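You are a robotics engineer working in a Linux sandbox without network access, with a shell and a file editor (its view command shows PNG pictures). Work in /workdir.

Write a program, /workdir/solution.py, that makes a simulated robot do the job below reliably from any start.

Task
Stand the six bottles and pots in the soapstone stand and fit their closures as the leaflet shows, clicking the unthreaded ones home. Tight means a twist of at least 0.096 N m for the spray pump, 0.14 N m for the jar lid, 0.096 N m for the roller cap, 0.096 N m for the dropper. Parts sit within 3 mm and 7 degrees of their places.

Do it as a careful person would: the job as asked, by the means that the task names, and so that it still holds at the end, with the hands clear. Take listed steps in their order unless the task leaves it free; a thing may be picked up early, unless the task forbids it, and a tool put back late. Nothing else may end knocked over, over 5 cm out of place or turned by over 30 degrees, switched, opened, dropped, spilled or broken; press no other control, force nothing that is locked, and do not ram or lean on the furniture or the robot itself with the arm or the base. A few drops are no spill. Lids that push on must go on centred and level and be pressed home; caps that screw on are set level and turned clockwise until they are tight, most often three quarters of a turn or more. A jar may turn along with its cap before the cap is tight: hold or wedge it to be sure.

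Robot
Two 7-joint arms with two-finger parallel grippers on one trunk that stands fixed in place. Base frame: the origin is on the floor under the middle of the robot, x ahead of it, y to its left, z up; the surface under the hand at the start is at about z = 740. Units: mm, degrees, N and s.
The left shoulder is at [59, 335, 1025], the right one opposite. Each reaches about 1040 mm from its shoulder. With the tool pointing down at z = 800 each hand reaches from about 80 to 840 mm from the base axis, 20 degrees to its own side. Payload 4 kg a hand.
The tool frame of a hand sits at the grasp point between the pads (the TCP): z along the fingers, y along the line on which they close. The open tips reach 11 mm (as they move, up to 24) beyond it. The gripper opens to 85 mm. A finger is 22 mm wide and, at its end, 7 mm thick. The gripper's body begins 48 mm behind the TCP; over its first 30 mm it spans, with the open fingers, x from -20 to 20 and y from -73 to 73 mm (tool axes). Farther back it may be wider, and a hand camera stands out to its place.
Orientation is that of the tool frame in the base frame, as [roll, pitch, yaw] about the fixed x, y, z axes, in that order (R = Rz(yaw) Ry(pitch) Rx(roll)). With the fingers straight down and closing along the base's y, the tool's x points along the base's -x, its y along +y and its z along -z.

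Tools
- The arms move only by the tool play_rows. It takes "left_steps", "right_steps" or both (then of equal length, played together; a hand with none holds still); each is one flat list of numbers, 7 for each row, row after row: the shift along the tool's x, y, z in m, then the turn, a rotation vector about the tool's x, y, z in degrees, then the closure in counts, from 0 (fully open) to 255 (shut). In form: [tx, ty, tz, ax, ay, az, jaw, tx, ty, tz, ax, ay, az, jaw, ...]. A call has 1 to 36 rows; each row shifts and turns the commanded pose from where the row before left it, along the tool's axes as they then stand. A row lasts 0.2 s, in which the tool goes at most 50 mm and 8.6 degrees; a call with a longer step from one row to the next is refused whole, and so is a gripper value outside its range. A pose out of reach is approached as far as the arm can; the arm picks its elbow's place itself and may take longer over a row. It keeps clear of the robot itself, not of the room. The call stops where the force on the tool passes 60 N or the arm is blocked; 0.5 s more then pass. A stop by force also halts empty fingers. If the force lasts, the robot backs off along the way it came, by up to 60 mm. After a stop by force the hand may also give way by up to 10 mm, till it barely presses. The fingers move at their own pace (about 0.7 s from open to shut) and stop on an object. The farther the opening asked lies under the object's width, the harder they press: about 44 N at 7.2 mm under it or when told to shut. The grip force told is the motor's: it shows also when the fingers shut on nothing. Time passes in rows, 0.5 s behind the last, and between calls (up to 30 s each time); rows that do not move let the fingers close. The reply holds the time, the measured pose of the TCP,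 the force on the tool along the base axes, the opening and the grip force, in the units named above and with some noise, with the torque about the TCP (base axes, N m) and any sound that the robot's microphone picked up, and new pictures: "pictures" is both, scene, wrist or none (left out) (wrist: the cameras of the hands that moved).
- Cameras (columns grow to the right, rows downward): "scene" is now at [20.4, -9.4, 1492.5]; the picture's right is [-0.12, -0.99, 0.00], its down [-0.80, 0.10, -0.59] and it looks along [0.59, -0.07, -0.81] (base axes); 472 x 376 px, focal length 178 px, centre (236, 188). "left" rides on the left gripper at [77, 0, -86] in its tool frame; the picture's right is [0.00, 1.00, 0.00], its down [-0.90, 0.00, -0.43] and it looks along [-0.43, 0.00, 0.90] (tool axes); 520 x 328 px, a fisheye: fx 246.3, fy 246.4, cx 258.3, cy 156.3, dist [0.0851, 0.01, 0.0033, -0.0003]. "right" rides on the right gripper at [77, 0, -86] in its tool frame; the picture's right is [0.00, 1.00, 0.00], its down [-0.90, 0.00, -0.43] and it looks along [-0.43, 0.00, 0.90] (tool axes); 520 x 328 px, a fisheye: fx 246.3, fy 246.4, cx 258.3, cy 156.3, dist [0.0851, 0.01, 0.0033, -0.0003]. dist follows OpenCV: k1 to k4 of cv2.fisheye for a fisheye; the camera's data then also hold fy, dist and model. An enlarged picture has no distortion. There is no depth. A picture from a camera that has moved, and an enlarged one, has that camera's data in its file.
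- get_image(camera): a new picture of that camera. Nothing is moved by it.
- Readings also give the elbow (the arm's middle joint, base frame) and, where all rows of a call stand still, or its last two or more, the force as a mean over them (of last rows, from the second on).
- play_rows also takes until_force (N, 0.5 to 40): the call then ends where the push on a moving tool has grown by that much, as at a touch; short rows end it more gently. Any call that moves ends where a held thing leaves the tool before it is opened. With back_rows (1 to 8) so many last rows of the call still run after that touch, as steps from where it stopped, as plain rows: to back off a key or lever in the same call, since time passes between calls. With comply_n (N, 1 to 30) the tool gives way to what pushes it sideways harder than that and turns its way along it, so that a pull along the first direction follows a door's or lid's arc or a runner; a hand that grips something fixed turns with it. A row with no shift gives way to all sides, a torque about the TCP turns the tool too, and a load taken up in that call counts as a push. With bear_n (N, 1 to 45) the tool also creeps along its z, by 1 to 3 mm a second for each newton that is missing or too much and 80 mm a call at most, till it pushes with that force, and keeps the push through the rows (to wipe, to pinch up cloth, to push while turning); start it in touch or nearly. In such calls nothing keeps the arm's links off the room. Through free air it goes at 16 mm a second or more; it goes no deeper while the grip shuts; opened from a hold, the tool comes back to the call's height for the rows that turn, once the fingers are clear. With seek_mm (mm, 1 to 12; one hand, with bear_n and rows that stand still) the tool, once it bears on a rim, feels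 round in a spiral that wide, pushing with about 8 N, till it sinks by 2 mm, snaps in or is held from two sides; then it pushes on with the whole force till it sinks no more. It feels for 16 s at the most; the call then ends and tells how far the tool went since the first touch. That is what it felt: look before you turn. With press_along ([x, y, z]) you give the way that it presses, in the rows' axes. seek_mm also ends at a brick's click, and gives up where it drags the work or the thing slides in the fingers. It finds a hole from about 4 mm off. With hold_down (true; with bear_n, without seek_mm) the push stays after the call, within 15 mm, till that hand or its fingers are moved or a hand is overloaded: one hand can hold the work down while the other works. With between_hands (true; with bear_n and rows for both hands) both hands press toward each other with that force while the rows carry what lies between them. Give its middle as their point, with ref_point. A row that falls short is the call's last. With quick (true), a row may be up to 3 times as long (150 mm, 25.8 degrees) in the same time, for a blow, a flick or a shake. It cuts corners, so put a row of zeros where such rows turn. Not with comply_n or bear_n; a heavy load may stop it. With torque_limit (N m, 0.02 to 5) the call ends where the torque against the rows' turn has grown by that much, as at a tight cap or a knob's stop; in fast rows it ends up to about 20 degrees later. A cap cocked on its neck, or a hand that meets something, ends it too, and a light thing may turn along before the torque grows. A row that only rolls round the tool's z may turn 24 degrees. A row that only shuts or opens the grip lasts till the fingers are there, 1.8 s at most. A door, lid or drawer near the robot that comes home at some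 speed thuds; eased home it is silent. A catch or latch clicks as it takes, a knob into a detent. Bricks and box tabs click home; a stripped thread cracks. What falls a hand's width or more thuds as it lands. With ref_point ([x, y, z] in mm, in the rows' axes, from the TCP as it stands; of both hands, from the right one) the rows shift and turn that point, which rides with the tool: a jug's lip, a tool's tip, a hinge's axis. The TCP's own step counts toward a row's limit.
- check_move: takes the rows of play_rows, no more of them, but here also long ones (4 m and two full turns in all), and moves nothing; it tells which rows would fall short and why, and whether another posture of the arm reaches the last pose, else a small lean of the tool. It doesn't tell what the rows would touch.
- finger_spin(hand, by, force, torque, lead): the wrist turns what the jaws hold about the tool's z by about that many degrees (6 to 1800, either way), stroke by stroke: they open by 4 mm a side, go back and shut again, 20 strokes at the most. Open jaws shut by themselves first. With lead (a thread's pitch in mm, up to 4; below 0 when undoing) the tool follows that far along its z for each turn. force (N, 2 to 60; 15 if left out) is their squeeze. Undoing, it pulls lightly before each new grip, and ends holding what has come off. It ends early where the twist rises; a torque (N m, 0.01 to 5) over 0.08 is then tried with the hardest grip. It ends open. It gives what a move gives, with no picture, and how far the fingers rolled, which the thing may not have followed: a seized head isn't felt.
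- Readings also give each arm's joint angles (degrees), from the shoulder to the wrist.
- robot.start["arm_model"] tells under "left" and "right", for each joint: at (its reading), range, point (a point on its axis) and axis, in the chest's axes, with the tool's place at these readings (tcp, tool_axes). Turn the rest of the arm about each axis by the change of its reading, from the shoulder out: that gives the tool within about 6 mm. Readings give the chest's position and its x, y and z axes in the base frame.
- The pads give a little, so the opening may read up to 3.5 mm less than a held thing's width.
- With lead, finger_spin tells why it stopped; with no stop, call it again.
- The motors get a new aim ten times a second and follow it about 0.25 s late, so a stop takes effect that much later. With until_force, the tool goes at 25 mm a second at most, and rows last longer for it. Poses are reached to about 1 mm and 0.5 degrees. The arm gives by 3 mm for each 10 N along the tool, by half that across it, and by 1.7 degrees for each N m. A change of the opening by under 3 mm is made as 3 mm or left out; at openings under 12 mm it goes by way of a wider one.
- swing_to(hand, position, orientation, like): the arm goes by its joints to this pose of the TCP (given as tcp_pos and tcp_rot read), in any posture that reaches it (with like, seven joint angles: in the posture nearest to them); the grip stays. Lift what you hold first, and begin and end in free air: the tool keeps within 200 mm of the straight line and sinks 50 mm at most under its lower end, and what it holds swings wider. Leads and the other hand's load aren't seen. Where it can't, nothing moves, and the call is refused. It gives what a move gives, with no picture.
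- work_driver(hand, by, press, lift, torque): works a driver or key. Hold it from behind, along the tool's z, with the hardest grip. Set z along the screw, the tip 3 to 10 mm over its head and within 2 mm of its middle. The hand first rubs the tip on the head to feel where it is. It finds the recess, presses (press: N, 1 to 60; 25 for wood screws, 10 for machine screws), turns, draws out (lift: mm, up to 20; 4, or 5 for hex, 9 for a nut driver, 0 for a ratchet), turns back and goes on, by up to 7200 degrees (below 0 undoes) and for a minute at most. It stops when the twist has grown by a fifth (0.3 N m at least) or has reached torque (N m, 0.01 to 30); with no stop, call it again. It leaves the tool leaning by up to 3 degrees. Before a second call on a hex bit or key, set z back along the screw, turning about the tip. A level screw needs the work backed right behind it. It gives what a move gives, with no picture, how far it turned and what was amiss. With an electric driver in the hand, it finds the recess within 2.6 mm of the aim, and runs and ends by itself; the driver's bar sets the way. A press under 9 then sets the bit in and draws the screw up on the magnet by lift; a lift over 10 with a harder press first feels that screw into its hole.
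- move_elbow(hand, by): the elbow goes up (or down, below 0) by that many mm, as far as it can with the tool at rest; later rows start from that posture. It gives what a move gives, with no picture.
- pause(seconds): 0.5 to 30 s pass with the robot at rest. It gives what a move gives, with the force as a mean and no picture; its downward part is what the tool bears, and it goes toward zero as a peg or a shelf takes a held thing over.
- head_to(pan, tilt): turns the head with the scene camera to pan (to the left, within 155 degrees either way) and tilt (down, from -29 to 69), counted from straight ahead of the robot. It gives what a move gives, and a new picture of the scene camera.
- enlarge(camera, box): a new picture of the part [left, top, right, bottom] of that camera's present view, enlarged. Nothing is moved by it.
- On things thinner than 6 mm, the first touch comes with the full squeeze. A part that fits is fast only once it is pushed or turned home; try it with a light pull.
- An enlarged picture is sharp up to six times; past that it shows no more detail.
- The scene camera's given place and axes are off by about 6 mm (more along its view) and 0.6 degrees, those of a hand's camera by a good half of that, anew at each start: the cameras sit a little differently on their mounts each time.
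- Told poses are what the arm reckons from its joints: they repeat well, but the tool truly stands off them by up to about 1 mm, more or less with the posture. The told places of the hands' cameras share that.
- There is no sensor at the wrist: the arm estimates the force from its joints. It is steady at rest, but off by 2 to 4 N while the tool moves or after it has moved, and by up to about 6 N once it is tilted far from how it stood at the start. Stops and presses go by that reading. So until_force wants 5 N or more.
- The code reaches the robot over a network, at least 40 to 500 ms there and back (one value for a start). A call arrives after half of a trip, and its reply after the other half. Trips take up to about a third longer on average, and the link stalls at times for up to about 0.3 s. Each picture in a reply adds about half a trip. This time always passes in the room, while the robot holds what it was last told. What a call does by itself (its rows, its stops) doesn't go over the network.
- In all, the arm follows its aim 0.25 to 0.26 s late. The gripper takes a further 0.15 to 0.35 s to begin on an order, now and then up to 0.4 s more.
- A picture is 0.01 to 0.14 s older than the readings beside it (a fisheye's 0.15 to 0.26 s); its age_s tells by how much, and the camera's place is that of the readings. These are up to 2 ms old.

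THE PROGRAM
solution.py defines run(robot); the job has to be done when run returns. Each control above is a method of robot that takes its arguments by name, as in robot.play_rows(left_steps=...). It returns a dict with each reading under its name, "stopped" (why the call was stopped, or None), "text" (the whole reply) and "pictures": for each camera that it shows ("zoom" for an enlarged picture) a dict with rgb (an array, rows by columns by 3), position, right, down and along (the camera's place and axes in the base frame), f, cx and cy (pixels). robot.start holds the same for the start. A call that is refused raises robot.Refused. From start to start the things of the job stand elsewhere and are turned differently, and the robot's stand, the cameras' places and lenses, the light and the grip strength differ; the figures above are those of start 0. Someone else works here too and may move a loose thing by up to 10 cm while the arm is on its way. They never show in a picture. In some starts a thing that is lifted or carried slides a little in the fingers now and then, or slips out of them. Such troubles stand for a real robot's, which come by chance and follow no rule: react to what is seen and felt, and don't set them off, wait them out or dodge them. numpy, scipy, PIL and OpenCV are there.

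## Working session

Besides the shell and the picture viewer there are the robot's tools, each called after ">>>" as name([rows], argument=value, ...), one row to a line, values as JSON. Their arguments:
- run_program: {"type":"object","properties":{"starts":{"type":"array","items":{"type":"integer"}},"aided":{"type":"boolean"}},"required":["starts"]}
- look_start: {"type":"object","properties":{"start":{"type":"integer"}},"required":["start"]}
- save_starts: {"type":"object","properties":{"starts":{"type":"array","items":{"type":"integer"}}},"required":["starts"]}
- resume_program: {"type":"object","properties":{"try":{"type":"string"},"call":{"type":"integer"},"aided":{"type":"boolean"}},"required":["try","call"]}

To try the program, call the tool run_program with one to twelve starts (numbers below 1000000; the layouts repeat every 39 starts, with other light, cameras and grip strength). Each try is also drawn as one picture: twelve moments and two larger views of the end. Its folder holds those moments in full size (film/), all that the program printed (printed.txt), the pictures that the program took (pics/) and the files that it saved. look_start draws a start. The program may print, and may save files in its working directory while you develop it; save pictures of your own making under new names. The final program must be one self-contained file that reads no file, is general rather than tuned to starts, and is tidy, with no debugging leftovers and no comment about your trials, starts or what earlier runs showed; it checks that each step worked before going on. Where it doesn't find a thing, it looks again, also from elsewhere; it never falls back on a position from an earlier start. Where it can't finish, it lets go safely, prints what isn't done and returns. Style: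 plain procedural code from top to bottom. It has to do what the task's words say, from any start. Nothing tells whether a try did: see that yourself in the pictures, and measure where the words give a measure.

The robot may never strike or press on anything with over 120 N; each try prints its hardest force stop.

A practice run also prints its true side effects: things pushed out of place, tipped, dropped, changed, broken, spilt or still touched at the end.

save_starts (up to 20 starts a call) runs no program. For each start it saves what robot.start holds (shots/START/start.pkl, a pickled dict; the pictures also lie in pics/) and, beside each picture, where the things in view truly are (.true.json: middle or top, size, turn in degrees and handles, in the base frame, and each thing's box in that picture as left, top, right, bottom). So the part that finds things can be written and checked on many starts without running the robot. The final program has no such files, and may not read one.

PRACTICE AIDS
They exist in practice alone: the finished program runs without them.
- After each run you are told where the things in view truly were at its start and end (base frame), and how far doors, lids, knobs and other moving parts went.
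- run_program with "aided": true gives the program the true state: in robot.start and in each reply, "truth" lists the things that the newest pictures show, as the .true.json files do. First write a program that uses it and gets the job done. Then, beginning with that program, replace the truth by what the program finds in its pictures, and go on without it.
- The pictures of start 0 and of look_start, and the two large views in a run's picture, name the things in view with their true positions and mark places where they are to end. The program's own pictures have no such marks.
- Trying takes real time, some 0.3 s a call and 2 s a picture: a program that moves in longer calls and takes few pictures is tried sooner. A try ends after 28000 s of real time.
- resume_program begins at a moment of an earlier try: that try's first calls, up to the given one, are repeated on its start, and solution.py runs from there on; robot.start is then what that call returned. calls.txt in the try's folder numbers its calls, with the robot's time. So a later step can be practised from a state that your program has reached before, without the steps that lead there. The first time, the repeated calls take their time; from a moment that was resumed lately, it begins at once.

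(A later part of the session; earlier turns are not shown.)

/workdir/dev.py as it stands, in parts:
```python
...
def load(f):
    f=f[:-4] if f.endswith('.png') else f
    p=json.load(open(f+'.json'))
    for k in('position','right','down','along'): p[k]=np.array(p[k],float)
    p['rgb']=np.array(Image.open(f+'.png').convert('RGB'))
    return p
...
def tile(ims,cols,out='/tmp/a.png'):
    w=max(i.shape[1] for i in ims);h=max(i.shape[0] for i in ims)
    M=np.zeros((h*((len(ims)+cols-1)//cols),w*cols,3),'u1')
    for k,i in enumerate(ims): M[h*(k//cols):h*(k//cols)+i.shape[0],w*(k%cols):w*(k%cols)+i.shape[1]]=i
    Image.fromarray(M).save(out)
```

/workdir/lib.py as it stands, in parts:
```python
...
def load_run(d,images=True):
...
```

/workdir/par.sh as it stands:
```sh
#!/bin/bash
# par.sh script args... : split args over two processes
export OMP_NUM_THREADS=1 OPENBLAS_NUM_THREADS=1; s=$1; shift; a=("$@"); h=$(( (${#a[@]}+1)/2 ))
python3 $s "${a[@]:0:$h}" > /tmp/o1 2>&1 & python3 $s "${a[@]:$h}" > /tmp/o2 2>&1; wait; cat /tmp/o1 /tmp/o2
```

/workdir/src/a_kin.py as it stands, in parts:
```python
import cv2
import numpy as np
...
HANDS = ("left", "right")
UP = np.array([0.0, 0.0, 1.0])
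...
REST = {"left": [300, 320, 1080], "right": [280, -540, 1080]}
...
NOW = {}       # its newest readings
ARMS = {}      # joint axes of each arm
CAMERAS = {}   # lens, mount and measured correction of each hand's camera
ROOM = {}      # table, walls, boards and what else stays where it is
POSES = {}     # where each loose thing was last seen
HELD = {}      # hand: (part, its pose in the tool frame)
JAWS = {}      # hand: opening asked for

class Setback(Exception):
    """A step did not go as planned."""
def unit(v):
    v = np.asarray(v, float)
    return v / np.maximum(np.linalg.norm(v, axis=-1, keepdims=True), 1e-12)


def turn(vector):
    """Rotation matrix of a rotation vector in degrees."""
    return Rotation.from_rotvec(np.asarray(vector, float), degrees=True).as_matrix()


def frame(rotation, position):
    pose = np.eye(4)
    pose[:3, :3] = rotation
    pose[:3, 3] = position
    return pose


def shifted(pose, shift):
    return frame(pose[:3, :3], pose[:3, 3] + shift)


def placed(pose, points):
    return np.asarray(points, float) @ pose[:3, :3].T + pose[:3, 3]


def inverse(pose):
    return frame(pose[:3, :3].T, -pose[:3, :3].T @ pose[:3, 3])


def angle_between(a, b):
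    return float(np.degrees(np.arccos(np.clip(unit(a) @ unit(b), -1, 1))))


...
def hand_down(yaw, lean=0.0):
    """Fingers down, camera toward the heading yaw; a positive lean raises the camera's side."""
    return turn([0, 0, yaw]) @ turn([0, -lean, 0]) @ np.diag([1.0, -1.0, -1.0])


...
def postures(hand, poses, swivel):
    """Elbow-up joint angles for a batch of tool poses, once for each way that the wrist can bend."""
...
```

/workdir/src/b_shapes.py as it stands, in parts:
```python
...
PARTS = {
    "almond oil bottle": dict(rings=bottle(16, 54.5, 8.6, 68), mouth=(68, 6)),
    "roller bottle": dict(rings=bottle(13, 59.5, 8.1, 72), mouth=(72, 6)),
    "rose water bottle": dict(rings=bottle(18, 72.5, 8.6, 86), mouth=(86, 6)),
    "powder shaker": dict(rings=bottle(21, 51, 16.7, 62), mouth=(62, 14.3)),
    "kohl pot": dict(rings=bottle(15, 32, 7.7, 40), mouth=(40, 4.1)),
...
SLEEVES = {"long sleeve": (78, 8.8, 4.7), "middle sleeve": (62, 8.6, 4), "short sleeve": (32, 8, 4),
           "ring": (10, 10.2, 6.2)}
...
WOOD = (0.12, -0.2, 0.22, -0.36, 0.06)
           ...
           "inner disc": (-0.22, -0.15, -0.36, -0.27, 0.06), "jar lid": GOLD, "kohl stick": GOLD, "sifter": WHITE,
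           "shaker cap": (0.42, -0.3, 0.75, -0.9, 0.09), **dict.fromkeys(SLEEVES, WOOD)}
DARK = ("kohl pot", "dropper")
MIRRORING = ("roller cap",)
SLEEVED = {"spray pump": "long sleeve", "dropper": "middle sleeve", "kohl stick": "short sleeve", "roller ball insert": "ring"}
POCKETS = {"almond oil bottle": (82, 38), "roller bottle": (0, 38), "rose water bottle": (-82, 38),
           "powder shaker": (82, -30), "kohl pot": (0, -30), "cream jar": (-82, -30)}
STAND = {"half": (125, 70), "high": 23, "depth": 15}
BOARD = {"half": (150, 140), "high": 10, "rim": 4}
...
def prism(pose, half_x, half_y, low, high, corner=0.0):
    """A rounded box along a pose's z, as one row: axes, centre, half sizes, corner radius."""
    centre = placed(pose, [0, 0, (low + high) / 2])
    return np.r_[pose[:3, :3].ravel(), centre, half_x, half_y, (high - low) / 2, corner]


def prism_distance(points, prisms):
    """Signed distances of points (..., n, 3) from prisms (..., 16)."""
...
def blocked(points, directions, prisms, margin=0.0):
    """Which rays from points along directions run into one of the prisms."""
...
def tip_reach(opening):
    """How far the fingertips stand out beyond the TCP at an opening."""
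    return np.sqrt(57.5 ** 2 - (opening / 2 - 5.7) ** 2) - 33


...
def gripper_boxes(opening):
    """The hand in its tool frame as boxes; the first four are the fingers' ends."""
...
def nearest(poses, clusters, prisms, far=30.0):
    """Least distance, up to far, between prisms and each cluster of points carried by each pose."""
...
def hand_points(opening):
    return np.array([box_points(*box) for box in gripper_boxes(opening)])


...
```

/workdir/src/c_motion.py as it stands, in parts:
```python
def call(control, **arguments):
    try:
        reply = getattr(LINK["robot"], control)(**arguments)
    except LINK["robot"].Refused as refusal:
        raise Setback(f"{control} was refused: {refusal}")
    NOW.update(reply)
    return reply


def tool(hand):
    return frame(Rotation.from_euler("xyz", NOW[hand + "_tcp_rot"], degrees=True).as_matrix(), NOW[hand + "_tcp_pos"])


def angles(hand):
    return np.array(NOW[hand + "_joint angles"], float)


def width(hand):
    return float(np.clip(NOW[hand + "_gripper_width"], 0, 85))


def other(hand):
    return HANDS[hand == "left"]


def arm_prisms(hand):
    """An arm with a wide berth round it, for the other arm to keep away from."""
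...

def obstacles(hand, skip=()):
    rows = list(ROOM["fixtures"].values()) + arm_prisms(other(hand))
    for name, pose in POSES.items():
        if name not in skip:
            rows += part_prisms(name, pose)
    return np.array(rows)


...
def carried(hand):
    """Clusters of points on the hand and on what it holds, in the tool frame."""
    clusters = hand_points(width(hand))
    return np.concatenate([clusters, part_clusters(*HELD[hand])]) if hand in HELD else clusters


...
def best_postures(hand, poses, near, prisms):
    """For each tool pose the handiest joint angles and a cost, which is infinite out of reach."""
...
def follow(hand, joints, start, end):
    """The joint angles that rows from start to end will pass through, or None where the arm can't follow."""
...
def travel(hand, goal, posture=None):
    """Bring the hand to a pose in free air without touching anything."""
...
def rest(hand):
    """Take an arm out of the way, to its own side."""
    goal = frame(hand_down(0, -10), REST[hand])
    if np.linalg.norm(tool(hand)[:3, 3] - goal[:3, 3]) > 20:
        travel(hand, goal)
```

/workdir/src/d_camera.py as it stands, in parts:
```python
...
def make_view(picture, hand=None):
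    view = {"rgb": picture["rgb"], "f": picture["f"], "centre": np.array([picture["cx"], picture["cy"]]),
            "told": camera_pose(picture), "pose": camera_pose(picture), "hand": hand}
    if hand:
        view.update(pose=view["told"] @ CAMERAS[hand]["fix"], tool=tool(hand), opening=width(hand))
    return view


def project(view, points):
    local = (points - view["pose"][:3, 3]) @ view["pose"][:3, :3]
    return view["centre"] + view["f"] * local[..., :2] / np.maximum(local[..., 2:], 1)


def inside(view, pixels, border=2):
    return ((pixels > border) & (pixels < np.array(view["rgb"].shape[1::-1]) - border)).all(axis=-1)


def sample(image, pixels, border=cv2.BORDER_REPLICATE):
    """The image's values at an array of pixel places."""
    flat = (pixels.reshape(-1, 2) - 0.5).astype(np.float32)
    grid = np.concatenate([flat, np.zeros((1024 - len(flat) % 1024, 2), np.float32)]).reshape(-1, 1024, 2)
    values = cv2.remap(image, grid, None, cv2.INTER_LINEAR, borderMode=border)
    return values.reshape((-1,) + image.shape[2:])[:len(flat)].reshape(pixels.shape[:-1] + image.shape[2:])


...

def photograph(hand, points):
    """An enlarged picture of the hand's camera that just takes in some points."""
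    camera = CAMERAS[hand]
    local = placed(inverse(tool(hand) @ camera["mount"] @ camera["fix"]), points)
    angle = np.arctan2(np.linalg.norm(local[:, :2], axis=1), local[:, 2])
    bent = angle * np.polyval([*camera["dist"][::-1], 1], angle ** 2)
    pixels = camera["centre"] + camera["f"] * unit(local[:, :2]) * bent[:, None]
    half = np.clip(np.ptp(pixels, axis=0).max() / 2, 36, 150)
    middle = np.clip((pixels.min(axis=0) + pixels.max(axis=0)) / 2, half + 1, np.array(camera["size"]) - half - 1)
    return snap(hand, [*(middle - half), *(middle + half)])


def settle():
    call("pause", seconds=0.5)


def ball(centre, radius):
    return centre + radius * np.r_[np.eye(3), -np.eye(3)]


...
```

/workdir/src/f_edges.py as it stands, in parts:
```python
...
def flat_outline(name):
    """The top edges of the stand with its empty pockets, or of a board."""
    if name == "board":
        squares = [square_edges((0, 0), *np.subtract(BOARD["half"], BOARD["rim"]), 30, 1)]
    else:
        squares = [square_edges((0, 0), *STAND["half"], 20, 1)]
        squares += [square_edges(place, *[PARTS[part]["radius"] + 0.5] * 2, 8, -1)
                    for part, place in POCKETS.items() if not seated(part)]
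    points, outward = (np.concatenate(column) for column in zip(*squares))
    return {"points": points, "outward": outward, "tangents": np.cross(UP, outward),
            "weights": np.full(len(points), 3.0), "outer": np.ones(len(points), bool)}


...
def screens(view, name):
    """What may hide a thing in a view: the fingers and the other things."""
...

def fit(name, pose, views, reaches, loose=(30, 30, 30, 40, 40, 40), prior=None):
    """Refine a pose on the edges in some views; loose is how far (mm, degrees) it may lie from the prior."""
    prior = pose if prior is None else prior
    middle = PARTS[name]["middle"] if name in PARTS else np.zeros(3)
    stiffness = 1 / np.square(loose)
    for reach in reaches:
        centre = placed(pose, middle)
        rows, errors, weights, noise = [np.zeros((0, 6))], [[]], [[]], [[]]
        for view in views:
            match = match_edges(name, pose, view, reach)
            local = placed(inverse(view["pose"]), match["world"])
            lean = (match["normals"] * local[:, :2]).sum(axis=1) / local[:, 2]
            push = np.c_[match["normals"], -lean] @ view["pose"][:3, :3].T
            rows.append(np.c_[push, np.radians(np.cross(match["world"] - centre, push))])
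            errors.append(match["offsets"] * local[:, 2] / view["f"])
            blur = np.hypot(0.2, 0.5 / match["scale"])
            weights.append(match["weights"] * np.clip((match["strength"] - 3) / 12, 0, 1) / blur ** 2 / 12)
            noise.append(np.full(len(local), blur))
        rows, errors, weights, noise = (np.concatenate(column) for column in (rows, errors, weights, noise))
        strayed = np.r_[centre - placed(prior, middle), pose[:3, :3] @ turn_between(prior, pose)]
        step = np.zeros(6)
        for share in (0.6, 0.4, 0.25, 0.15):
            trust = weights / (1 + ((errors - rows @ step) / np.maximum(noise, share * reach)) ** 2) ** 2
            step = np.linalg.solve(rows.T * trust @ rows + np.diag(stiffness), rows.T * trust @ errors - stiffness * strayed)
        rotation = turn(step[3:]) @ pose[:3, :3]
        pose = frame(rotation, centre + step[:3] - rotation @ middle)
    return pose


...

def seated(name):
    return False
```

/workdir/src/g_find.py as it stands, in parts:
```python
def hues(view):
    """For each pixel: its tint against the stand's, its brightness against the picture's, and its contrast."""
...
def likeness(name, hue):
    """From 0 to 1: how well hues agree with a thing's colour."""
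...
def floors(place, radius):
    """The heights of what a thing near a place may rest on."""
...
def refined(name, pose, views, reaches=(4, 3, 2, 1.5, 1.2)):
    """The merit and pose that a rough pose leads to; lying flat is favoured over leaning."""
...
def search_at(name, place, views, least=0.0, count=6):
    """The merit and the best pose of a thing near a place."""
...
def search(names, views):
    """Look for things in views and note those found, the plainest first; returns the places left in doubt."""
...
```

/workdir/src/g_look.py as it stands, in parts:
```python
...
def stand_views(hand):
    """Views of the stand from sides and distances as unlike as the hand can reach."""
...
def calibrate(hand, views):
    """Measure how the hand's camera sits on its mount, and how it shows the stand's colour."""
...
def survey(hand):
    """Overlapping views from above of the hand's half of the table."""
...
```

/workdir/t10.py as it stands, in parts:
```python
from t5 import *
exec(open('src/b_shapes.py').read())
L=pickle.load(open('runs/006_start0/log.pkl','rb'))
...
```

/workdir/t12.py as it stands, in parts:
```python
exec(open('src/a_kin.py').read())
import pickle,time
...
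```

```bash
cd /workdir; python3 - <<'EOF'
s=open('src/b_shapes.py').read()
s=s.replace('STAND = {"half"','''# Stretches along its axis by which each part may be gripped.
GRIPS = {"almond oil bottle": [(2, 50), (56, 68)], "roller bottle": [(2, 55), (61, 72)],
         "rose water bottle": [(2, 68), (74, 86)], "powder shaker": [(2, 46), (53, 62)],
         "kohl pot": [(2, 27), (33, 40)], "cream jar": [(2, 19), (25, 34)], "spray pump": [(62, 77)],
         "spray nozzle": [(0, 12.5)], "spray cap": [(0, 24)], "roller ball insert": [(7, 16.5)],
         "roller cap": [(0, 28)], "dropper": [(46, 62)], "inner disc": [(5.5, 13), (1, 5)], "jar lid": [(0, 22)],
         "kohl stick": [(28, 41)], "sifter": [(6, 13)], "shaker cap": [(0, 20)]}
# In the leaflet's order: what each closure goes on, its height on that when home, and its twist in N m if threaded.
SEATS = {"spray pump": ("rose water bottle", 11, 0.096), "spray nozzle": ("spray pump", 87, 0),
         "spray cap": ("spray pump", 79.5, 0), "roller ball insert": ("roller bottle", 65, 0),
         "roller cap": ("roller bottle", 60, 0.096), "dropper": ("almond oil bottle", 9, 0.096),
         "inner disc": ("cream jar", 31, 0), "jar lid": ("cream jar", 24.5, 0.14), "kohl stick": ("kohl pot", 12, 0),
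         "sifter": ("powder shaker", 56, 0), "shaker cap": ("powder shaker", 51.5, 0)}
STAND = {"half"''')
open('src/b_shapes.py','w').write(s)
s=open('src/a_kin.py').read()
s=s.replace('JAWS = {} ','DONE = []      # parts that are in their places\nJAWS = {} ')
open('src/a_kin.py','w').write(s)
s=open('src/f_edges.py').read()
s=s.replace("loose=(30, 30, 30, 40, 40, 40), prior=None):","loose, axes=np.eye(3)):")
s=s.replace('''"""Refine a pose on the edges in some views; loose is how far (mm, degrees) it may lie from the prior."""
    prior = pose if prior is None else prior
''','''"""Refine a pose on the edges in some views; loose is how far (mm, degrees) it may be off along and about axes."""
    prior = pose
''')
s=s.replace("stiffness = 1 / np.square(loose)","stiffness = np.kron(np.eye(2), axes) / np.square(loose) @ np.kron(np.eye(2), axes).T")
s=s.replace("rows + np.diag(stiffness), rows.T * trust @ errors - stiffness * strayed)","rows + stiffness, rows.T * trust @ errors - stiffness @ strayed)")
s=s.replace("if not seated(part)]","if part not in DONE]")
s=s[:s.index("\n\ndef seated")]
open('src/f_edges.py','w').write(s)
s=open('src/d_camera.py').read()
s=s.replace("tool=tool(hand), opening=width(hand))","tool=tool(hand), opening=width(hand),\n                    held=HELD.get(hand))")
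s=s.replace('''def photograph(hand, points):
    """An enlarged picture of the hand's camera that just takes in some points."""
    camera = CAMERAS[hand]
    local = placed(inverse(tool(hand) @ camera["mount"] @ camera["fix"]), points)
    angle = np.arctan2(np.linalg.norm(local[:, :2], axis=1), local[:, 2])
    bent = angle * np.polyval([*camera["dist"][::-1], 1], angle ** 2)
    pixels = camera["centre"] + camera["f"] * unit(local[:, :2]) * bent[:, None]
    half = np.clip(np.ptp(pixels, axis=0).max() / 2, 36, 150)
''','''def lens_pixels(hand, points):
    """Where the hand's camera shows points that are given in the tool frame."""
    camera = CAMERAS[hand]
    local = placed(inverse(camera["mount"] @ camera["fix"]), points)
    angle = np.arctan2(np.linalg.norm(local[..., :2], axis=-1), local[..., 2])
    bent = angle * np.polyval([*camera["dist"][::-1], 1], angle ** 2)
    return camera["centre"] + camera["f"] * unit(local[..., :2]) * bent[..., None]


def photograph(hand, points):
    """An enlarged picture of the hand's camera that just takes in some points."""
    camera = CAMERAS[hand]
    pixels = lens_pixels(hand, placed(inverse(tool(hand)), points))
    half = np.clip(np.ptp(pixels, axis=0).max() / 2, 36, 150)
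''')
open('src/d_camera.py','w').write(s)
s=open('src/c_motion.py').read()
s=s.replace('''def obstacles(hand, skip=()):
    rows = list(ROOM["fixtures"].values()) + arm_prisms(other(hand))
''','''def obstacles(hand=None, skip=()):
    """All that is in the way, with the other arm if a hand is named."""
    rows = [row for name, row in ROOM["fixtures"].items() if name not in skip] + (arm_prisms(other(hand)) if hand else [])
''')
s=s.replace('''    NOW.update(reply)
    return reply
''','''    NOW.update(reply)
    return reply
''')
s+='''

def engage(hand):
    """Make room for a hand to work."""
    rest(other(hand))
'''
open('src/c_motion.py','w').write(s)
EOF
cat > src/h_track.py <<'EOF'


def close_views(hand, centre, radius, count, skip=(), distance=215):
    """Enlarged views of a place from several sides."""
    engage(hand)
    mount = CAMERAS[hand]["mount"][:3, 3]
    rays = [turn(UP * side) @ turn([0, slant, 0]) @ UP for side in range(0, 360, 30) for slant in (18, 32, 44)]
    hidden = np.array([blocked(ball(centre, radius / 2)[:5], np.tile(distance * ray, (5, 1)), obstacles(skip=skip)).mean()
                       for ray in rays])
    grips = [hand_down(yaw, lean) for yaw in range(0, 360, 30) for lean in (0, 20, 40)]
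    poses = np.array([frame(grip, centre + distance * ray - grip @ mount) for ray in rays for grip in grips])
    rays, hidden = np.repeat(rays, len(grips), axis=0), np.repeat(hidden, len(grips))
    pixels = lens_pixels(hand, (ball(centre, radius) - poses[:, None, :3, 3]) @ poses[:, :3, :3])
    usable = np.nonzero(((pixels > [45, 6]) & (pixels < [475, 196])).all(axis=(1, 2)))[0]
    prisms = obstacles(hand)
    usable = usable[nearest(poses[usable], carried(hand), prisms).min(axis=1) > 22]
    poses, rays, hidden = poses[usable], rays[usable], hidden[usable]
    joints, cost = best_postures(hand, poses, angles(hand), prisms)
    cost += 5 * hidden + np.abs(rays[:, 2] - 0.82) * 3
    views, apart = [], np.full(len(poses), 55.0)
    for _ in range(count + 3):
        price = cost + np.abs(joints - angles(hand)).max(axis=1) / 45 - apart / 9
        if len(views) == count or not np.isfinite(price).any():
            break
        k = price.argmin()
        cost[k] = np.inf
        try:
            travel(hand, poses[k], joints[k])
        except Setback:
            cost[np.abs(joints - joints[k]).max(axis=1) < 25] += 3
            continue
        settle()
        views.append(photograph(hand, ball(centre, radius)))
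        apart = np.minimum(apart, np.degrees(np.arccos(np.clip(rays @ rays[k], -1, 1))))
    if len(views) < 2:
        raise Setback(f"the {hand} hand can't look at {centre.round()}")
    return views


def nearer_hand(place):
    """The hand to use at a place: the one that is out already, if it reaches well."""
    def span(hand):
        return np.linalg.norm(place[:2] - ARMS[hand]["point"][1, :2])

    busy = [hand for hand in HANDS if np.linalg.norm(tool(hand)[:3, 3] - REST[hand]) > 20 and span(hand) < 700]
    return min(busy or HANDS, key=span)


def bounds(name, pose):
    """Middle and radius of a ball round a thing."""
    shape = PARTS[name]
    return placed(pose, UP * shape["height"] / 2), np.hypot(shape["height"] / 2, 1.1 * shape["radius"])


def turned_to_label(name, pose, views):
    """The pose of a bottle turned so that its label is on the side -y."""
    half, top = PARTS[name]["radius"], PARTS[name]["rings"][2, 0]
    patch = np.array([[x * half, -half, z * top] for x in np.linspace(-0.4, 0.4, 7) for z in np.linspace(0.35, 0.6, 7)])
    sides = [pose @ frame(turn(UP * spin), [0, 0, 0]) for spin in range(0, 360, 90)]
    scores = []
    for side in sides:
        total, weight = 0.1 * 0.3, 0.1
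        for view in views:
            points, eye = placed(side, patch), view["pose"][:3, 3]
            pixels = project(view, points)
            shown = inside(view, pixels) & ~blocked(points, eye - points, screens(view, name))
            facing = max(0, -side[:3, 1] @ unit(eye - points[24]) - 0.15)
            total += facing * (likeness("label", sample(hues(view), pixels)) * shown).mean()
            weight += facing * shown.mean()
        scores.append(total / weight)
    return sides[int(np.argmax(scores))]


def inspect(name, hand=None):
    """Look closely at a loose part where it was last seen and note its pose; False if it isn't there."""
    centre, radius = bounds(name, POSES[name])
    hand = hand or nearer_hand(centre)
    views = close_views(hand, centre, radius + 12, 4, [name])
    found = [refined(name, POSES[name], views), search_at(name, placed(POSES[name], PARTS[name]["middle"]), views, count=8)]
    score, pose = max(found, key=lambda pair: pair[0])
    note("inspect", name, score, pose, [f[0] for f in found])
    if score < 0.2:
        return False
    POSES[name] = turned_to_label(name, pose, views) if name in LABELLED else pose
    return True


def look_over():
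    """Calibrate both cameras and find all things on the table."""
    views = []
    for hand in HANDS:
        engage(hand)
        close, wide = stand_views(hand), survey(hand)
        calibrate(hand, close + wide)
        views += wide
    for key, pose in ROOM["boards"].items():
        ROOM["boards"][key] = fit("board", pose, views, (20, 12, 6, 3, 1.5), (30, 30, 2, 0.2, 0.2, 3))
        ROOM["fixtures"][key] = prism(ROOM["boards"][key], *BOARD["half"], -BOARD["high"], 0)
    return search(list(PARTS), views)
EOF
cat > src/i_plan.py <<'EOF'


def grip_table(name):
    """Tool poses in a part's frame that grip it soundly, with the part's width there and a cost for each."""
    shape = PARTS[name]
    if "grips" not in shape:
        table = []
        for rank, (low, high) in enumerate(GRIPS[name]):
            axis = np.linspace(low, high, 40)[:, None] * UP
            size = 2 * np.interp(axis[:, 2] * 0.999 + 0.001 * high, *shape["rings"][:, :2].T).max()
            tip, hand = tip_reach(size), np.array([prism(*box) for box in gripper_boxes(size + 1)])
            for tilt in (0, 10, 20, 30, 40, 50, 60, 75, 90, 105, 120, 135, 150, 165, 180):
                levels = np.linspace(low + 2, high - 2, int(np.clip((high - low) / 4, 2, 8)))
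                for level, depth, side in itertools.product(levels, (4, 7, 11) if tilt % 180 else (2, 4), (1, -1)):
                    rotation = turn([0, side * tilt, 0]) @ np.diag([1.0, -1, -1])
                    pose = frame(rotation, UP * level - rotation @ [0, 0, tip - depth])
                    x, _, z = placed(inverse(pose), axis).T
                    margin = np.minimum(np.minimum(11 - np.abs(x), tip - z), z - tip + 36)
                    hold = np.clip(margin / 2, 0, 1).mean() * (high - low)
                    gaps = prism_distance(placed(inverse(pose), shape["skin"]), hand).min(axis=1)
                    if hold > min(4, 0.4 * (high - low)) and gaps[:6].min() > 0 and gaps[6:].min() > 1.5 \
                            and (side > 0 or tilt % 180):
                        lever = np.linalg.norm(axis[margin > 0].mean(axis=0) - shape["middle"])
                        table.append((pose, size, 4 * max(0, 1 - hold / 16) + lever / 40 + 1.5 * rank))
        spins = [frame(turn(UP * spin), [0, 0, 0]) for spin in (range(0, 360, 90) if shape["square"] else [0])]
        shape["grips"] = [np.array(column) for column in zip(*[(spin @ pose, size, cost)
                                                               for pose, size, cost in table for spin in spins])]
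    return shape["grips"]


def spun(pose, count):
    """A pose turned about its own axis in equal steps, beginning with its y axis level."""
    first = np.degrees(np.arctan2(pose[2, 1], pose[2, 0])) if count > 4 and abs(pose[2, 2]) < 0.99 else 0
    return np.array([pose @ frame(turn(UP * (first + 360 * k / count)), [0, 0, 0]) for k in range(count)])


def backed(pose, distance):
    return pose @ frame(np.eye(3), [0, 0, -distance])


def lean_of(poses):
    return np.degrees(np.arccos(np.clip(-poses[..., 2, 2], -1, 1)))


def room_costs(poses, sizes, skip, most_lean, play_room):
    """What it costs for the hand to stand at each pose, open by play_room, and to come and go along its fingers."""
    cost = np.where((lean_of(poses) <= most_lean) & (np.abs(poses[:, 2, 1]) < 0.62), (lean_of(poses) / 40) ** 2, np.inf)
    grounds = ["table", "stand", *ROOM["boards"]]
    things = obstacles(skip=[*skip, *grounds])
    ground = obstacles(skip=[name for name in [*POSES, *ROOM["fixtures"]] if name not in grounds])
    for size in np.unique(sizes):
        for prisms, opening, back, least, ample in ((ground, size, 0, 1.2, 2.5), (ground, size + play_room, 0, 1.2, 2.5),
                                                    (things, size + play_room, 0, 1.5, 8), (things, size + play_room, 22, 2, 8),
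                                                    (things, size + play_room, BACK, 4, 12)):
            todo = np.nonzero(np.isfinite(cost) & (sizes == size))[0]
            if len(todo):
                gap = nearest(backed(poses[todo], back), hand_points(opening), prisms, ample).min(axis=1)
                cost[todo] += np.where(gap < least, np.inf, (3 if prisms is things else 0.5) * (1 - gap / ample))
    return cost


def reach_costs(hand, poses, cost, rise=0.0):
    """The costs with what the arm's posture adds to them, and the postures."""
    joints, cost, prisms = np.zeros((len(poses), 7)), cost.copy(), obstacles()
    todo = np.nonzero(np.isfinite(cost))[0]
    if len(todo):
        keys = np.c_[poses[todo, :3, :3].reshape(-1, 9) * 20, poses[todo, :3, 3] / 25].round()
        _, first, same = np.unique(keys, axis=0, return_index=True, return_inverse=True)
        samples = poses[todo[first]]
        found, price = best_postures(hand, samples, angles(hand), prisms)
        samples[:, 2, 3] += rise
        price = np.maximum(price, best_postures(hand, samples, angles(hand), prisms)[1]) if rise else price
        joints[todo], cost[todo] = found[same.ravel()], cost[todo] + price[same.ravel()]
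    return cost, joints


def way_in(hand, pose, near, stops):
    """Joint angles at the last stop from which the arm can go straight through the stops to a pose, or None."""
    joints, cost = (row[0] for row in best_postures(hand, [pose], near, obstacles()))
    for start, end in zip([pose, *stops], stops):
        path = follow(hand, joints, start, end) if np.isfinite(cost) else None
        if path is None:
            return None
        joints = path[-1]
    return joints


def plan_move(name, goals, most_lean, rise, hands=HANDS, extra=0.0):
    """The best way to take a part from where it is to one of some poses with one grip, or None."""
    grips, sizes, grip_cost = grip_table(name)
    starts = POSES[name][None] if PARTS[name]["square"] else spun(POSES[name], 24)
    ends = [poses[:, None] @ grips for poses in (starts, goals)]
    usable = (lean_of(ends[0]) <= 65).any(axis=0) & (lean_of(ends[1]) <= most_lean).any(axis=0)
    if not usable.any():
        return None
    grips, sizes, grip_cost = grips[usable], sizes[usable], grip_cost[usable]
    picks, puts = (poses[:, usable].reshape(-1, 4, 4) for poses in ends)
    for play_room in (13, 7):
        pick_room = room_costs(picks, np.tile(sizes, len(starts)), [name], 65, play_room)
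        possible = np.tile(np.isfinite(pick_room).reshape(len(starts), -1).any(axis=0), len(goals))
        put_room = np.full(len(puts), np.inf)
        put_room[possible] = room_costs(puts[possible], np.tile(sizes, len(goals))[possible], [name], most_lean, 8)
        options = []
        for hand in hands:
            pick_cost, pick_joints = reach_costs(hand, picks, pick_room)
            if not np.isfinite(pick_cost).any():
                continue
            put_cost, put_joints = reach_costs(hand, puts, put_room + (lean_of(puts) / 40) ** 2, rise)
            pick_cost, put_cost = pick_cost.reshape(len(starts), -1), put_cost.reshape(len(goals), -1) + np.reshape(extra, (-1, 1))
            total = grip_cost + pick_cost.min(axis=0) + put_cost.min(axis=0)
            for k in np.argsort(total)[:12]:
                start, goal = pick_cost[:, k].argmin(), put_cost[:, k].argmin()
                options.append((total[k], hand, k, start, goal, pick_joints[start * len(grips) + k], put_joints[goal * len(grips) + k]))
        for cost, hand, k, start, goal, pick_near, put_near in sorted(options, key=lambda option: option[0]):
            if not np.isfinite(cost):
                break
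            pick, put = starts[start] @ grips[k], goals[goal] @ grips[k]
            posture = way_in(hand, pick, pick_near, [shifted(pick, 30 * UP), pick, backed(pick, BACK)])
            if posture is not None and way_in(hand, put, put_near, [backed(put, BACK), put, shifted(put, rise * UP)]) is not None:
                return {"cost": cost, "hand": hand, "grip": grips[k], "size": sizes[k], "play": play_room,
                        "start": starts[start], "goal": goals[goal], "posture": posture, "put posture": put_near}
    return None


def free_places(name, count):
    """Flat places with much room round them, near where both hands work well."""
    grid = np.stack(np.meshgrid(*[np.arange(low + 90, high - 90, 15) for low, high in zip(ROOM["low"], ROOM["high"])]),
                    axis=-1).reshape(-1, 2)
    levels = [floors(place, PARTS[name]["extent"] + 12) for place in grid]
    points = np.array([[*place, level[0]] for place, level in zip(grid, levels) if len(level) == 1])
    gaps = prism_distance(points + 14 * UP, obstacles(skip=[name, "table", *ROOM["boards"]])).min(axis=0)
    worth = np.minimum(gaps - PARTS[name]["extent"], 70) - 0.2 * np.linalg.norm(points[:, :2] - [440, -20], axis=1)
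    places = []
    for _ in range(count):
        places.append(points[worth.argmax()])
        worth[np.linalg.norm(points - places[-1], axis=1) < 120] = -np.inf
    return places


def resting_poses(name, place, tilt):
    """The poses in which a part rests at a place with its axis at a tilt."""
    turns = [(0, tilt, spin) for spin in range(0, 360, 15)] if tilt % 180 == 0 else \
        [(heading, tilt, spin) for heading in range(0, 360, 30) for spin in range(0, 360, 90)]
    shape = PARTS[name]
    return np.array([frame(rotation, place - (rotation @ shape["middle"]) * [1, 1, 0] - UP * (shape["skin"] @ rotation[2]).min())
                     for rotation in Rotation.from_euler("ZYZ", turns, degrees=True).as_matrix()])


def plan_parking(name):
    """A move that leaves a part in the open and more upright than it is, if it can stand; None if there is none."""
    shape = PARTS[name]
    tilts = sorted(tilt for tilt in shape["rests"] if tilt < 120 and not 5 < tilt < 85 and (tilt > 5 or name not in SLEEVED))
    for tilt in tilts:
        for place in free_places(name, 3):
            goals = resting_poses(name, place, tilt)
            plan = plan_move(name, goals, 60, 25, extra=1.5 * goals[:, 0, 2])
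            if plan:
                return plan
    return None
EOF
python3 - <<'EOF'
s=open('/workdir/src/a_kin.py').read()
s=s.replace("import cv2","import itertools\n\nimport cv2").replace("REST = ","BACK = 45.0    # how far from a grip the hand comes and goes along its fingers\nREST = ")
open('/workdir/src/a_kin.py','w').write(s)
s=open('/workdir/src/b_shapes.py').read()
s=s.replace('**dict.fromkeys(SLEEVES, WOOD)}','"label": (0.03, -0.08, 0.14, -0.22, 0.07),\n           **dict.fromkeys(SLEEVES, WOOD)}')
s=s.replace('DARK = (','LABELLED = ("almond oil bottle", "roller bottle", "rose water bottle", "powder shaker", "kohl pot")\nDARK = (')
open('/workdir/src/b_shapes.py','w').write(s)
s=open('/workdir/lib.py').read()
s+='''
def note(*a): pass
'''
open('/workdir/lib.py','w').write(s)
EOF
cat > t30.py <<'EOF'
exec(open('lib.py').read())
def home(name):
    if name in POCKETS: return POSES['stand']@frame(np.eye(3),[*POCKETS[name],-STAND['depth']])
    return POSES[SEATS[name][0]]@frame(np.eye(3),UP*SEATS[name][1])
def desc(p):
    if p is None: return 'NONE'
    g=p['grip'];return f"{p['hand'][0]} c{p['cost']:.1f} w{p['size']:.0f} pl{p['play']} pick{lean_of(p['start']@g):.0f} put{lean_of(p['goal']@g):.0f} tipz{(g[:3,3]+g[:3,2]*tip_reach(p['size']))[2]:.0f}"
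for d in sys.argv[1:]:
    L=load_run('010_start'+d,False);P,F=pickle.load(open(f'/tmp/found{d}.pkl','rb'));POSES.update(P)
    B=ROOM['boards']
    print('==',d)
    for n in [*POCKETS,*SEATS]:
        t=time.time();H=home(n);out=[]
        if n in POSES:
          out.append(f'tilt{angle_between(POSES[n][:3,2],UP):.0f}')
          for k in range(3):
            p=plan_move(n,H[None] if n in LABELLED else spun(H,4 if n in POCKETS else 24),95 if n in SLEEVED else 30,70 if n in SLEEVED else 35)
            if p: out.append(desc(p));break
            p=plan_parking(n);out.append('PARK '+desc(p))
            if not p: break
            POSES[n]=p['goal']
        POSES[n]=H
        print(n[:12].ljust(12),f'{time.time()-t:.0f}s',' | '.join(out),flush=True)
EOF
./par.sh t30.py 9 19
```

```text
== 9
almond oil b 1s tilt0 | r c1.3 w32 pl13 pick0 put0 tipz27
roller bottl 1s tilt0 | l c1.3 w26 pl13 pick0 put0 tipz21
rose water b 0s tilt0 | l c1.5 w36 pl13 pick0 put0 tipz27
powder shake 0s tilt0 | r c1.4 w42 pl13 pick0 put0 tipz19
kohl pot     0s tilt0 | r c2.9 w30 pl13 pick0 put0 tipz17
cream jar    0s tilt0 | l c5.5 w42 pl13 pick0 put0 tipz25
spray pump   1s tilt90 | l c9.6 w26 pl13 pick50 put40 tipz72
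spray nozzle 0s tilt0 | l c4.1 w15 pl13 pick10 put10 tipz7
spray cap    1s tilt90 | PARK r c10.9 w26 pl13 pick40 put50 tipz11 | l c2.0 w26 pl13 pick20 put20 tipz7
roller ball  0s tilt100 | l c17.0 w17 pl13 pick10 put90 tipz14
roller cap   2s tilt90 | PARK l c7.5 w24 pl13 pick40 put50 tipz19 | l c2.2 w24 pl13 pick20 put20 tipz10
dropper      1s tilt114 | r c15.2 w25 pl13 pick42 put75 tipz59
inner disc   0s tilt0 | l c5.9 w12 pl13 pick0 put0 tipz9
jar lid      1s tilt0 | r c2.8 w50 pl13 pick20 put20 tipz5
kohl stick   1s tilt92 | PARK NONE
sifter       0s tilt0 | r c4.7 w34 pl13 pick0 put0 tipz4
shaker cap   1s tilt0 | r c1.5 w42 pl13 pick0 put0 tipz4
== 19
almond oil b 1s tilt0 | r c1.8 w32 pl13 pick0 put0 tipz19
roller bottl 1s tilt0 | l c3.1 w26 pl13 pick20 put20 tipz22
rose water b 1s tilt0 | l c2.5 w36 pl13 pick20 put20 tipz27
powder shake 1s tilt0 | r c1.5 w42 pl13 pick0 put0 tipz19
kohl pot     0s tilt0 | r c4.3 w30 pl13 pick0 put0 tipz17
cream jar    0s tilt0 | l c5.0 w42 pl13 pick10 put10 tipz25
spray pump   1s tilt90 | l c9.6 w26 pl13 pick60 put30 tipz72
spray nozzle 0s tilt0 | l c5.6 w15 pl13 pick20 put20 tipz7
spray cap    2s tilt90 | PARK l c0.4 w26 pl13 pick15 put15 tipz15 | l c11.7 w26 pl13 pick60 put30 tipz3
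roller ball  0s tilt100 | l c17.7 w17 pl13 pick10 put90 tipz14
roller cap   0s tilt89 | l c7.6 w24 pl13 pick59 put30 tipz11
dropper      2s tilt90 | PARK r c1.2 w25 pl13 pick15 put15 tipz53 | r c11.1 w25 pl13 pick50 put40 tipz57
inner disc   4s tilt32 | PARK NONE
jar lid      1s tilt0 | l c1.5 w50 pl13 pick10 put10 tipz5
kohl stick   2s tilt95 | PARK r c1.2 w14 pl13 pick5 put0 tipz34 | PARK l c1.7 w14 pl13 pick0 put0 tipz34 | PARK r c1.6 w14 pl13 pick0 put0 tipz34
sifter       0s tilt0 | r c4.7 w34 pl13 pick0 put0 tipz4
shaker cap   1s tilt0 | r c1.8 w42 pl13 pick0 put0 tipz4
```

```bash
cd /workdir; python3 - <<'EOF'
s=open('src/i_plan.py').read()
a=s.index("            for tilt in (0, 10");b=s.index("        spins = [")
s=s[:a]+'''            for tilt in (0, 180, *[side * tilt for tilt in (10, 20, 30, 40, 50, 60, 75, 90, 110, 130, 150) for side in (1, -1)]):
                rotation = turn([0, tilt, 0]) @ np.diag([1.0, -1, -1])
                ends = np.array([[11, 0, tip], [-11, 0, tip]]) @ rotation.T
                span = (low - 7 * (tilt % 180 > 0), high - 4) if abs(tilt) <= 90 else (low + 4, high + 7)
                levels = np.linspace(*span, int(np.clip((span[1] - span[0]) / 3, 2, 9)))
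                for level, beyond in itertools.product(levels, (5.5, 8, 11, 15) if tilt % 180 else (11,)):
                    side = -1 if tilt >= 0 else 1
                    foot = ends[:, 2].min() if abs(tilt) <= 90 else ends[:, 2].max()
                    pose = frame(rotation, [side * (beyond - (side * ends[:, 0]).max()), 0, level - foot])
                    x, _, z = placed(inverse(pose), axis).T
                    margin = np.minimum(np.minimum(11 - np.abs(x), tip - z), z - tip + 36)
                    hold = np.clip(margin / 2.5, 0, 1).mean() * (high - low)
                    if hold < min(4, 0.4 * (high - low)):
                        continue
                    gaps = prism_distance(placed(inverse(pose), shape["skin"]), hand).min(axis=1)
                    if gaps[:6].min() > 0 and gaps[6:].min() > 1.5:
                        lever = np.linalg.norm(axis[margin > 0].mean(axis=0) - shape["middle"])
                        table.append((pose, size, 4 * max(0, 1 - hold / 16) + max(0, 7 - margin.max()) / 3 + lever / 40 + 1.5 * rank))
'''+s[b:]
open('src/i_plan.py','w').write(s)
EOF
./par.sh t30.py 9 19
```

```text
== 9
almond oil b 1s tilt0 | r c1.3 w32 pl13 pick0 put0 tipz18
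roller bottl 1s tilt0 | l c1.3 w26 pl13 pick0 put0 tipz20
rose water b 1s tilt0 | l c1.5 w36 pl13 pick0 put0 tipz25
powder shake 0s tilt0 | r c1.4 w42 pl13 pick0 put0 tipz22
kohl pot     0s tilt0 | r c3.5 w30 pl13 pick0 put0 tipz20
cream jar    0s tilt0 | l c5.5 w42 pl13 pick10 put10 tipz24
spray pump   1s tilt90 | l c10.4 w26 pl13 pick30 put60 tipz75
spray nozzle 0s tilt0 | l c4.6 w15 pl13 pick10 put10 tipz7
spray cap    2s tilt90 | PARK r c10.8 w26 pl13 pick40 put50 tipz12 | l c2.0 w26 pl13 pick10 put10 tipz5
roller ball  0s tilt100 | l c13.4 w17 pl13 pick40 put60 tipz10
roller cap   0s tilt90 | l c8.7 w24 pl13 pick60 put30 tipz10
dropper      1s tilt114 | r c16.2 w25 pl13 pick42 put75 tipz61
inner disc   0s tilt0 | l c6.5 w12 pl13 pick0 put0 tipz6
jar lid      1s tilt0 | r c2.6 w50 pl13 pick20 put20 tipz7
kohl stick   1s tilt92 | PARK r c8.0 w14 pl13 pick18 put20 tipz38 | r c15.0 w14 pl13 pick30 put60 tipz35
sifter       1s tilt0 | r c4.9 w34 pl13 pick10 put10 tipz6
shaker cap   1s tilt0 | r c1.6 w42 pl13 pick0 put0 tipz4
== 19
almond oil b 1s tilt0 | r c1.8 w32 pl13 pick0 put0 tipz18
roller bottl 1s tilt0 | l c3.2 w26 pl13 pick20 put20 tipz27
rose water b 1s tilt0 | l c2.6 w36 pl13 pick20 put20 tipz25
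powder shake 1s tilt0 | r c1.5 w42 pl13 pick10 put10 tipz20
kohl pot     0s tilt0 | r c4.9 w30 pl13 pick0 put0 tipz20
cream jar    0s tilt0 | l c4.9 w42 pl13 pick10 put10 tipz24
spray pump   1s tilt90 | l c10.4 w26 pl13 pick60 put30 tipz71
spray nozzle 0s tilt0 | l c7.1 w15 pl13 pick20 put20 tipz8
spray cap    3s tilt90 | PARK l c0.8 w26 pl13 pick20 put20 tipz17 | l c11.1 w26 pl13 pick60 put30 tipz2
roller ball  0s tilt100 | l c14.9 w17 pl13 pick50 put50 tipz8
roller cap   0s tilt89 | l c7.0 w24 pl13 pick59 put30 tipz10
dropper      1s tilt90 | PARK r c1.0 w25 pl13 pick20 put20 tipz55 | r c11.3 w25 pl13 pick30 put60 tipz60
inner disc   2s tilt32 | PARK l c6.6 w12 pl13 pick8 put40 tipz11 | r c6.5 w12 pl13 pick0 put0 tipz6
jar lid      1s tilt0 | l c1.6 w50 pl13 pick10 put10 tipz6
kohl stick   1s tilt95 | PARK r c3.3 w14 pl13 pick15 put20 tipz38 | r c12.2 w14 pl13 pick50 put40 tipz32
sifter       0s tilt0 | r c5.0 w34 pl13 pick10 put10 tipz6
shaker cap   1s tilt0 | r c1.8 w42 pl13 pick0 put0 tipz4
```

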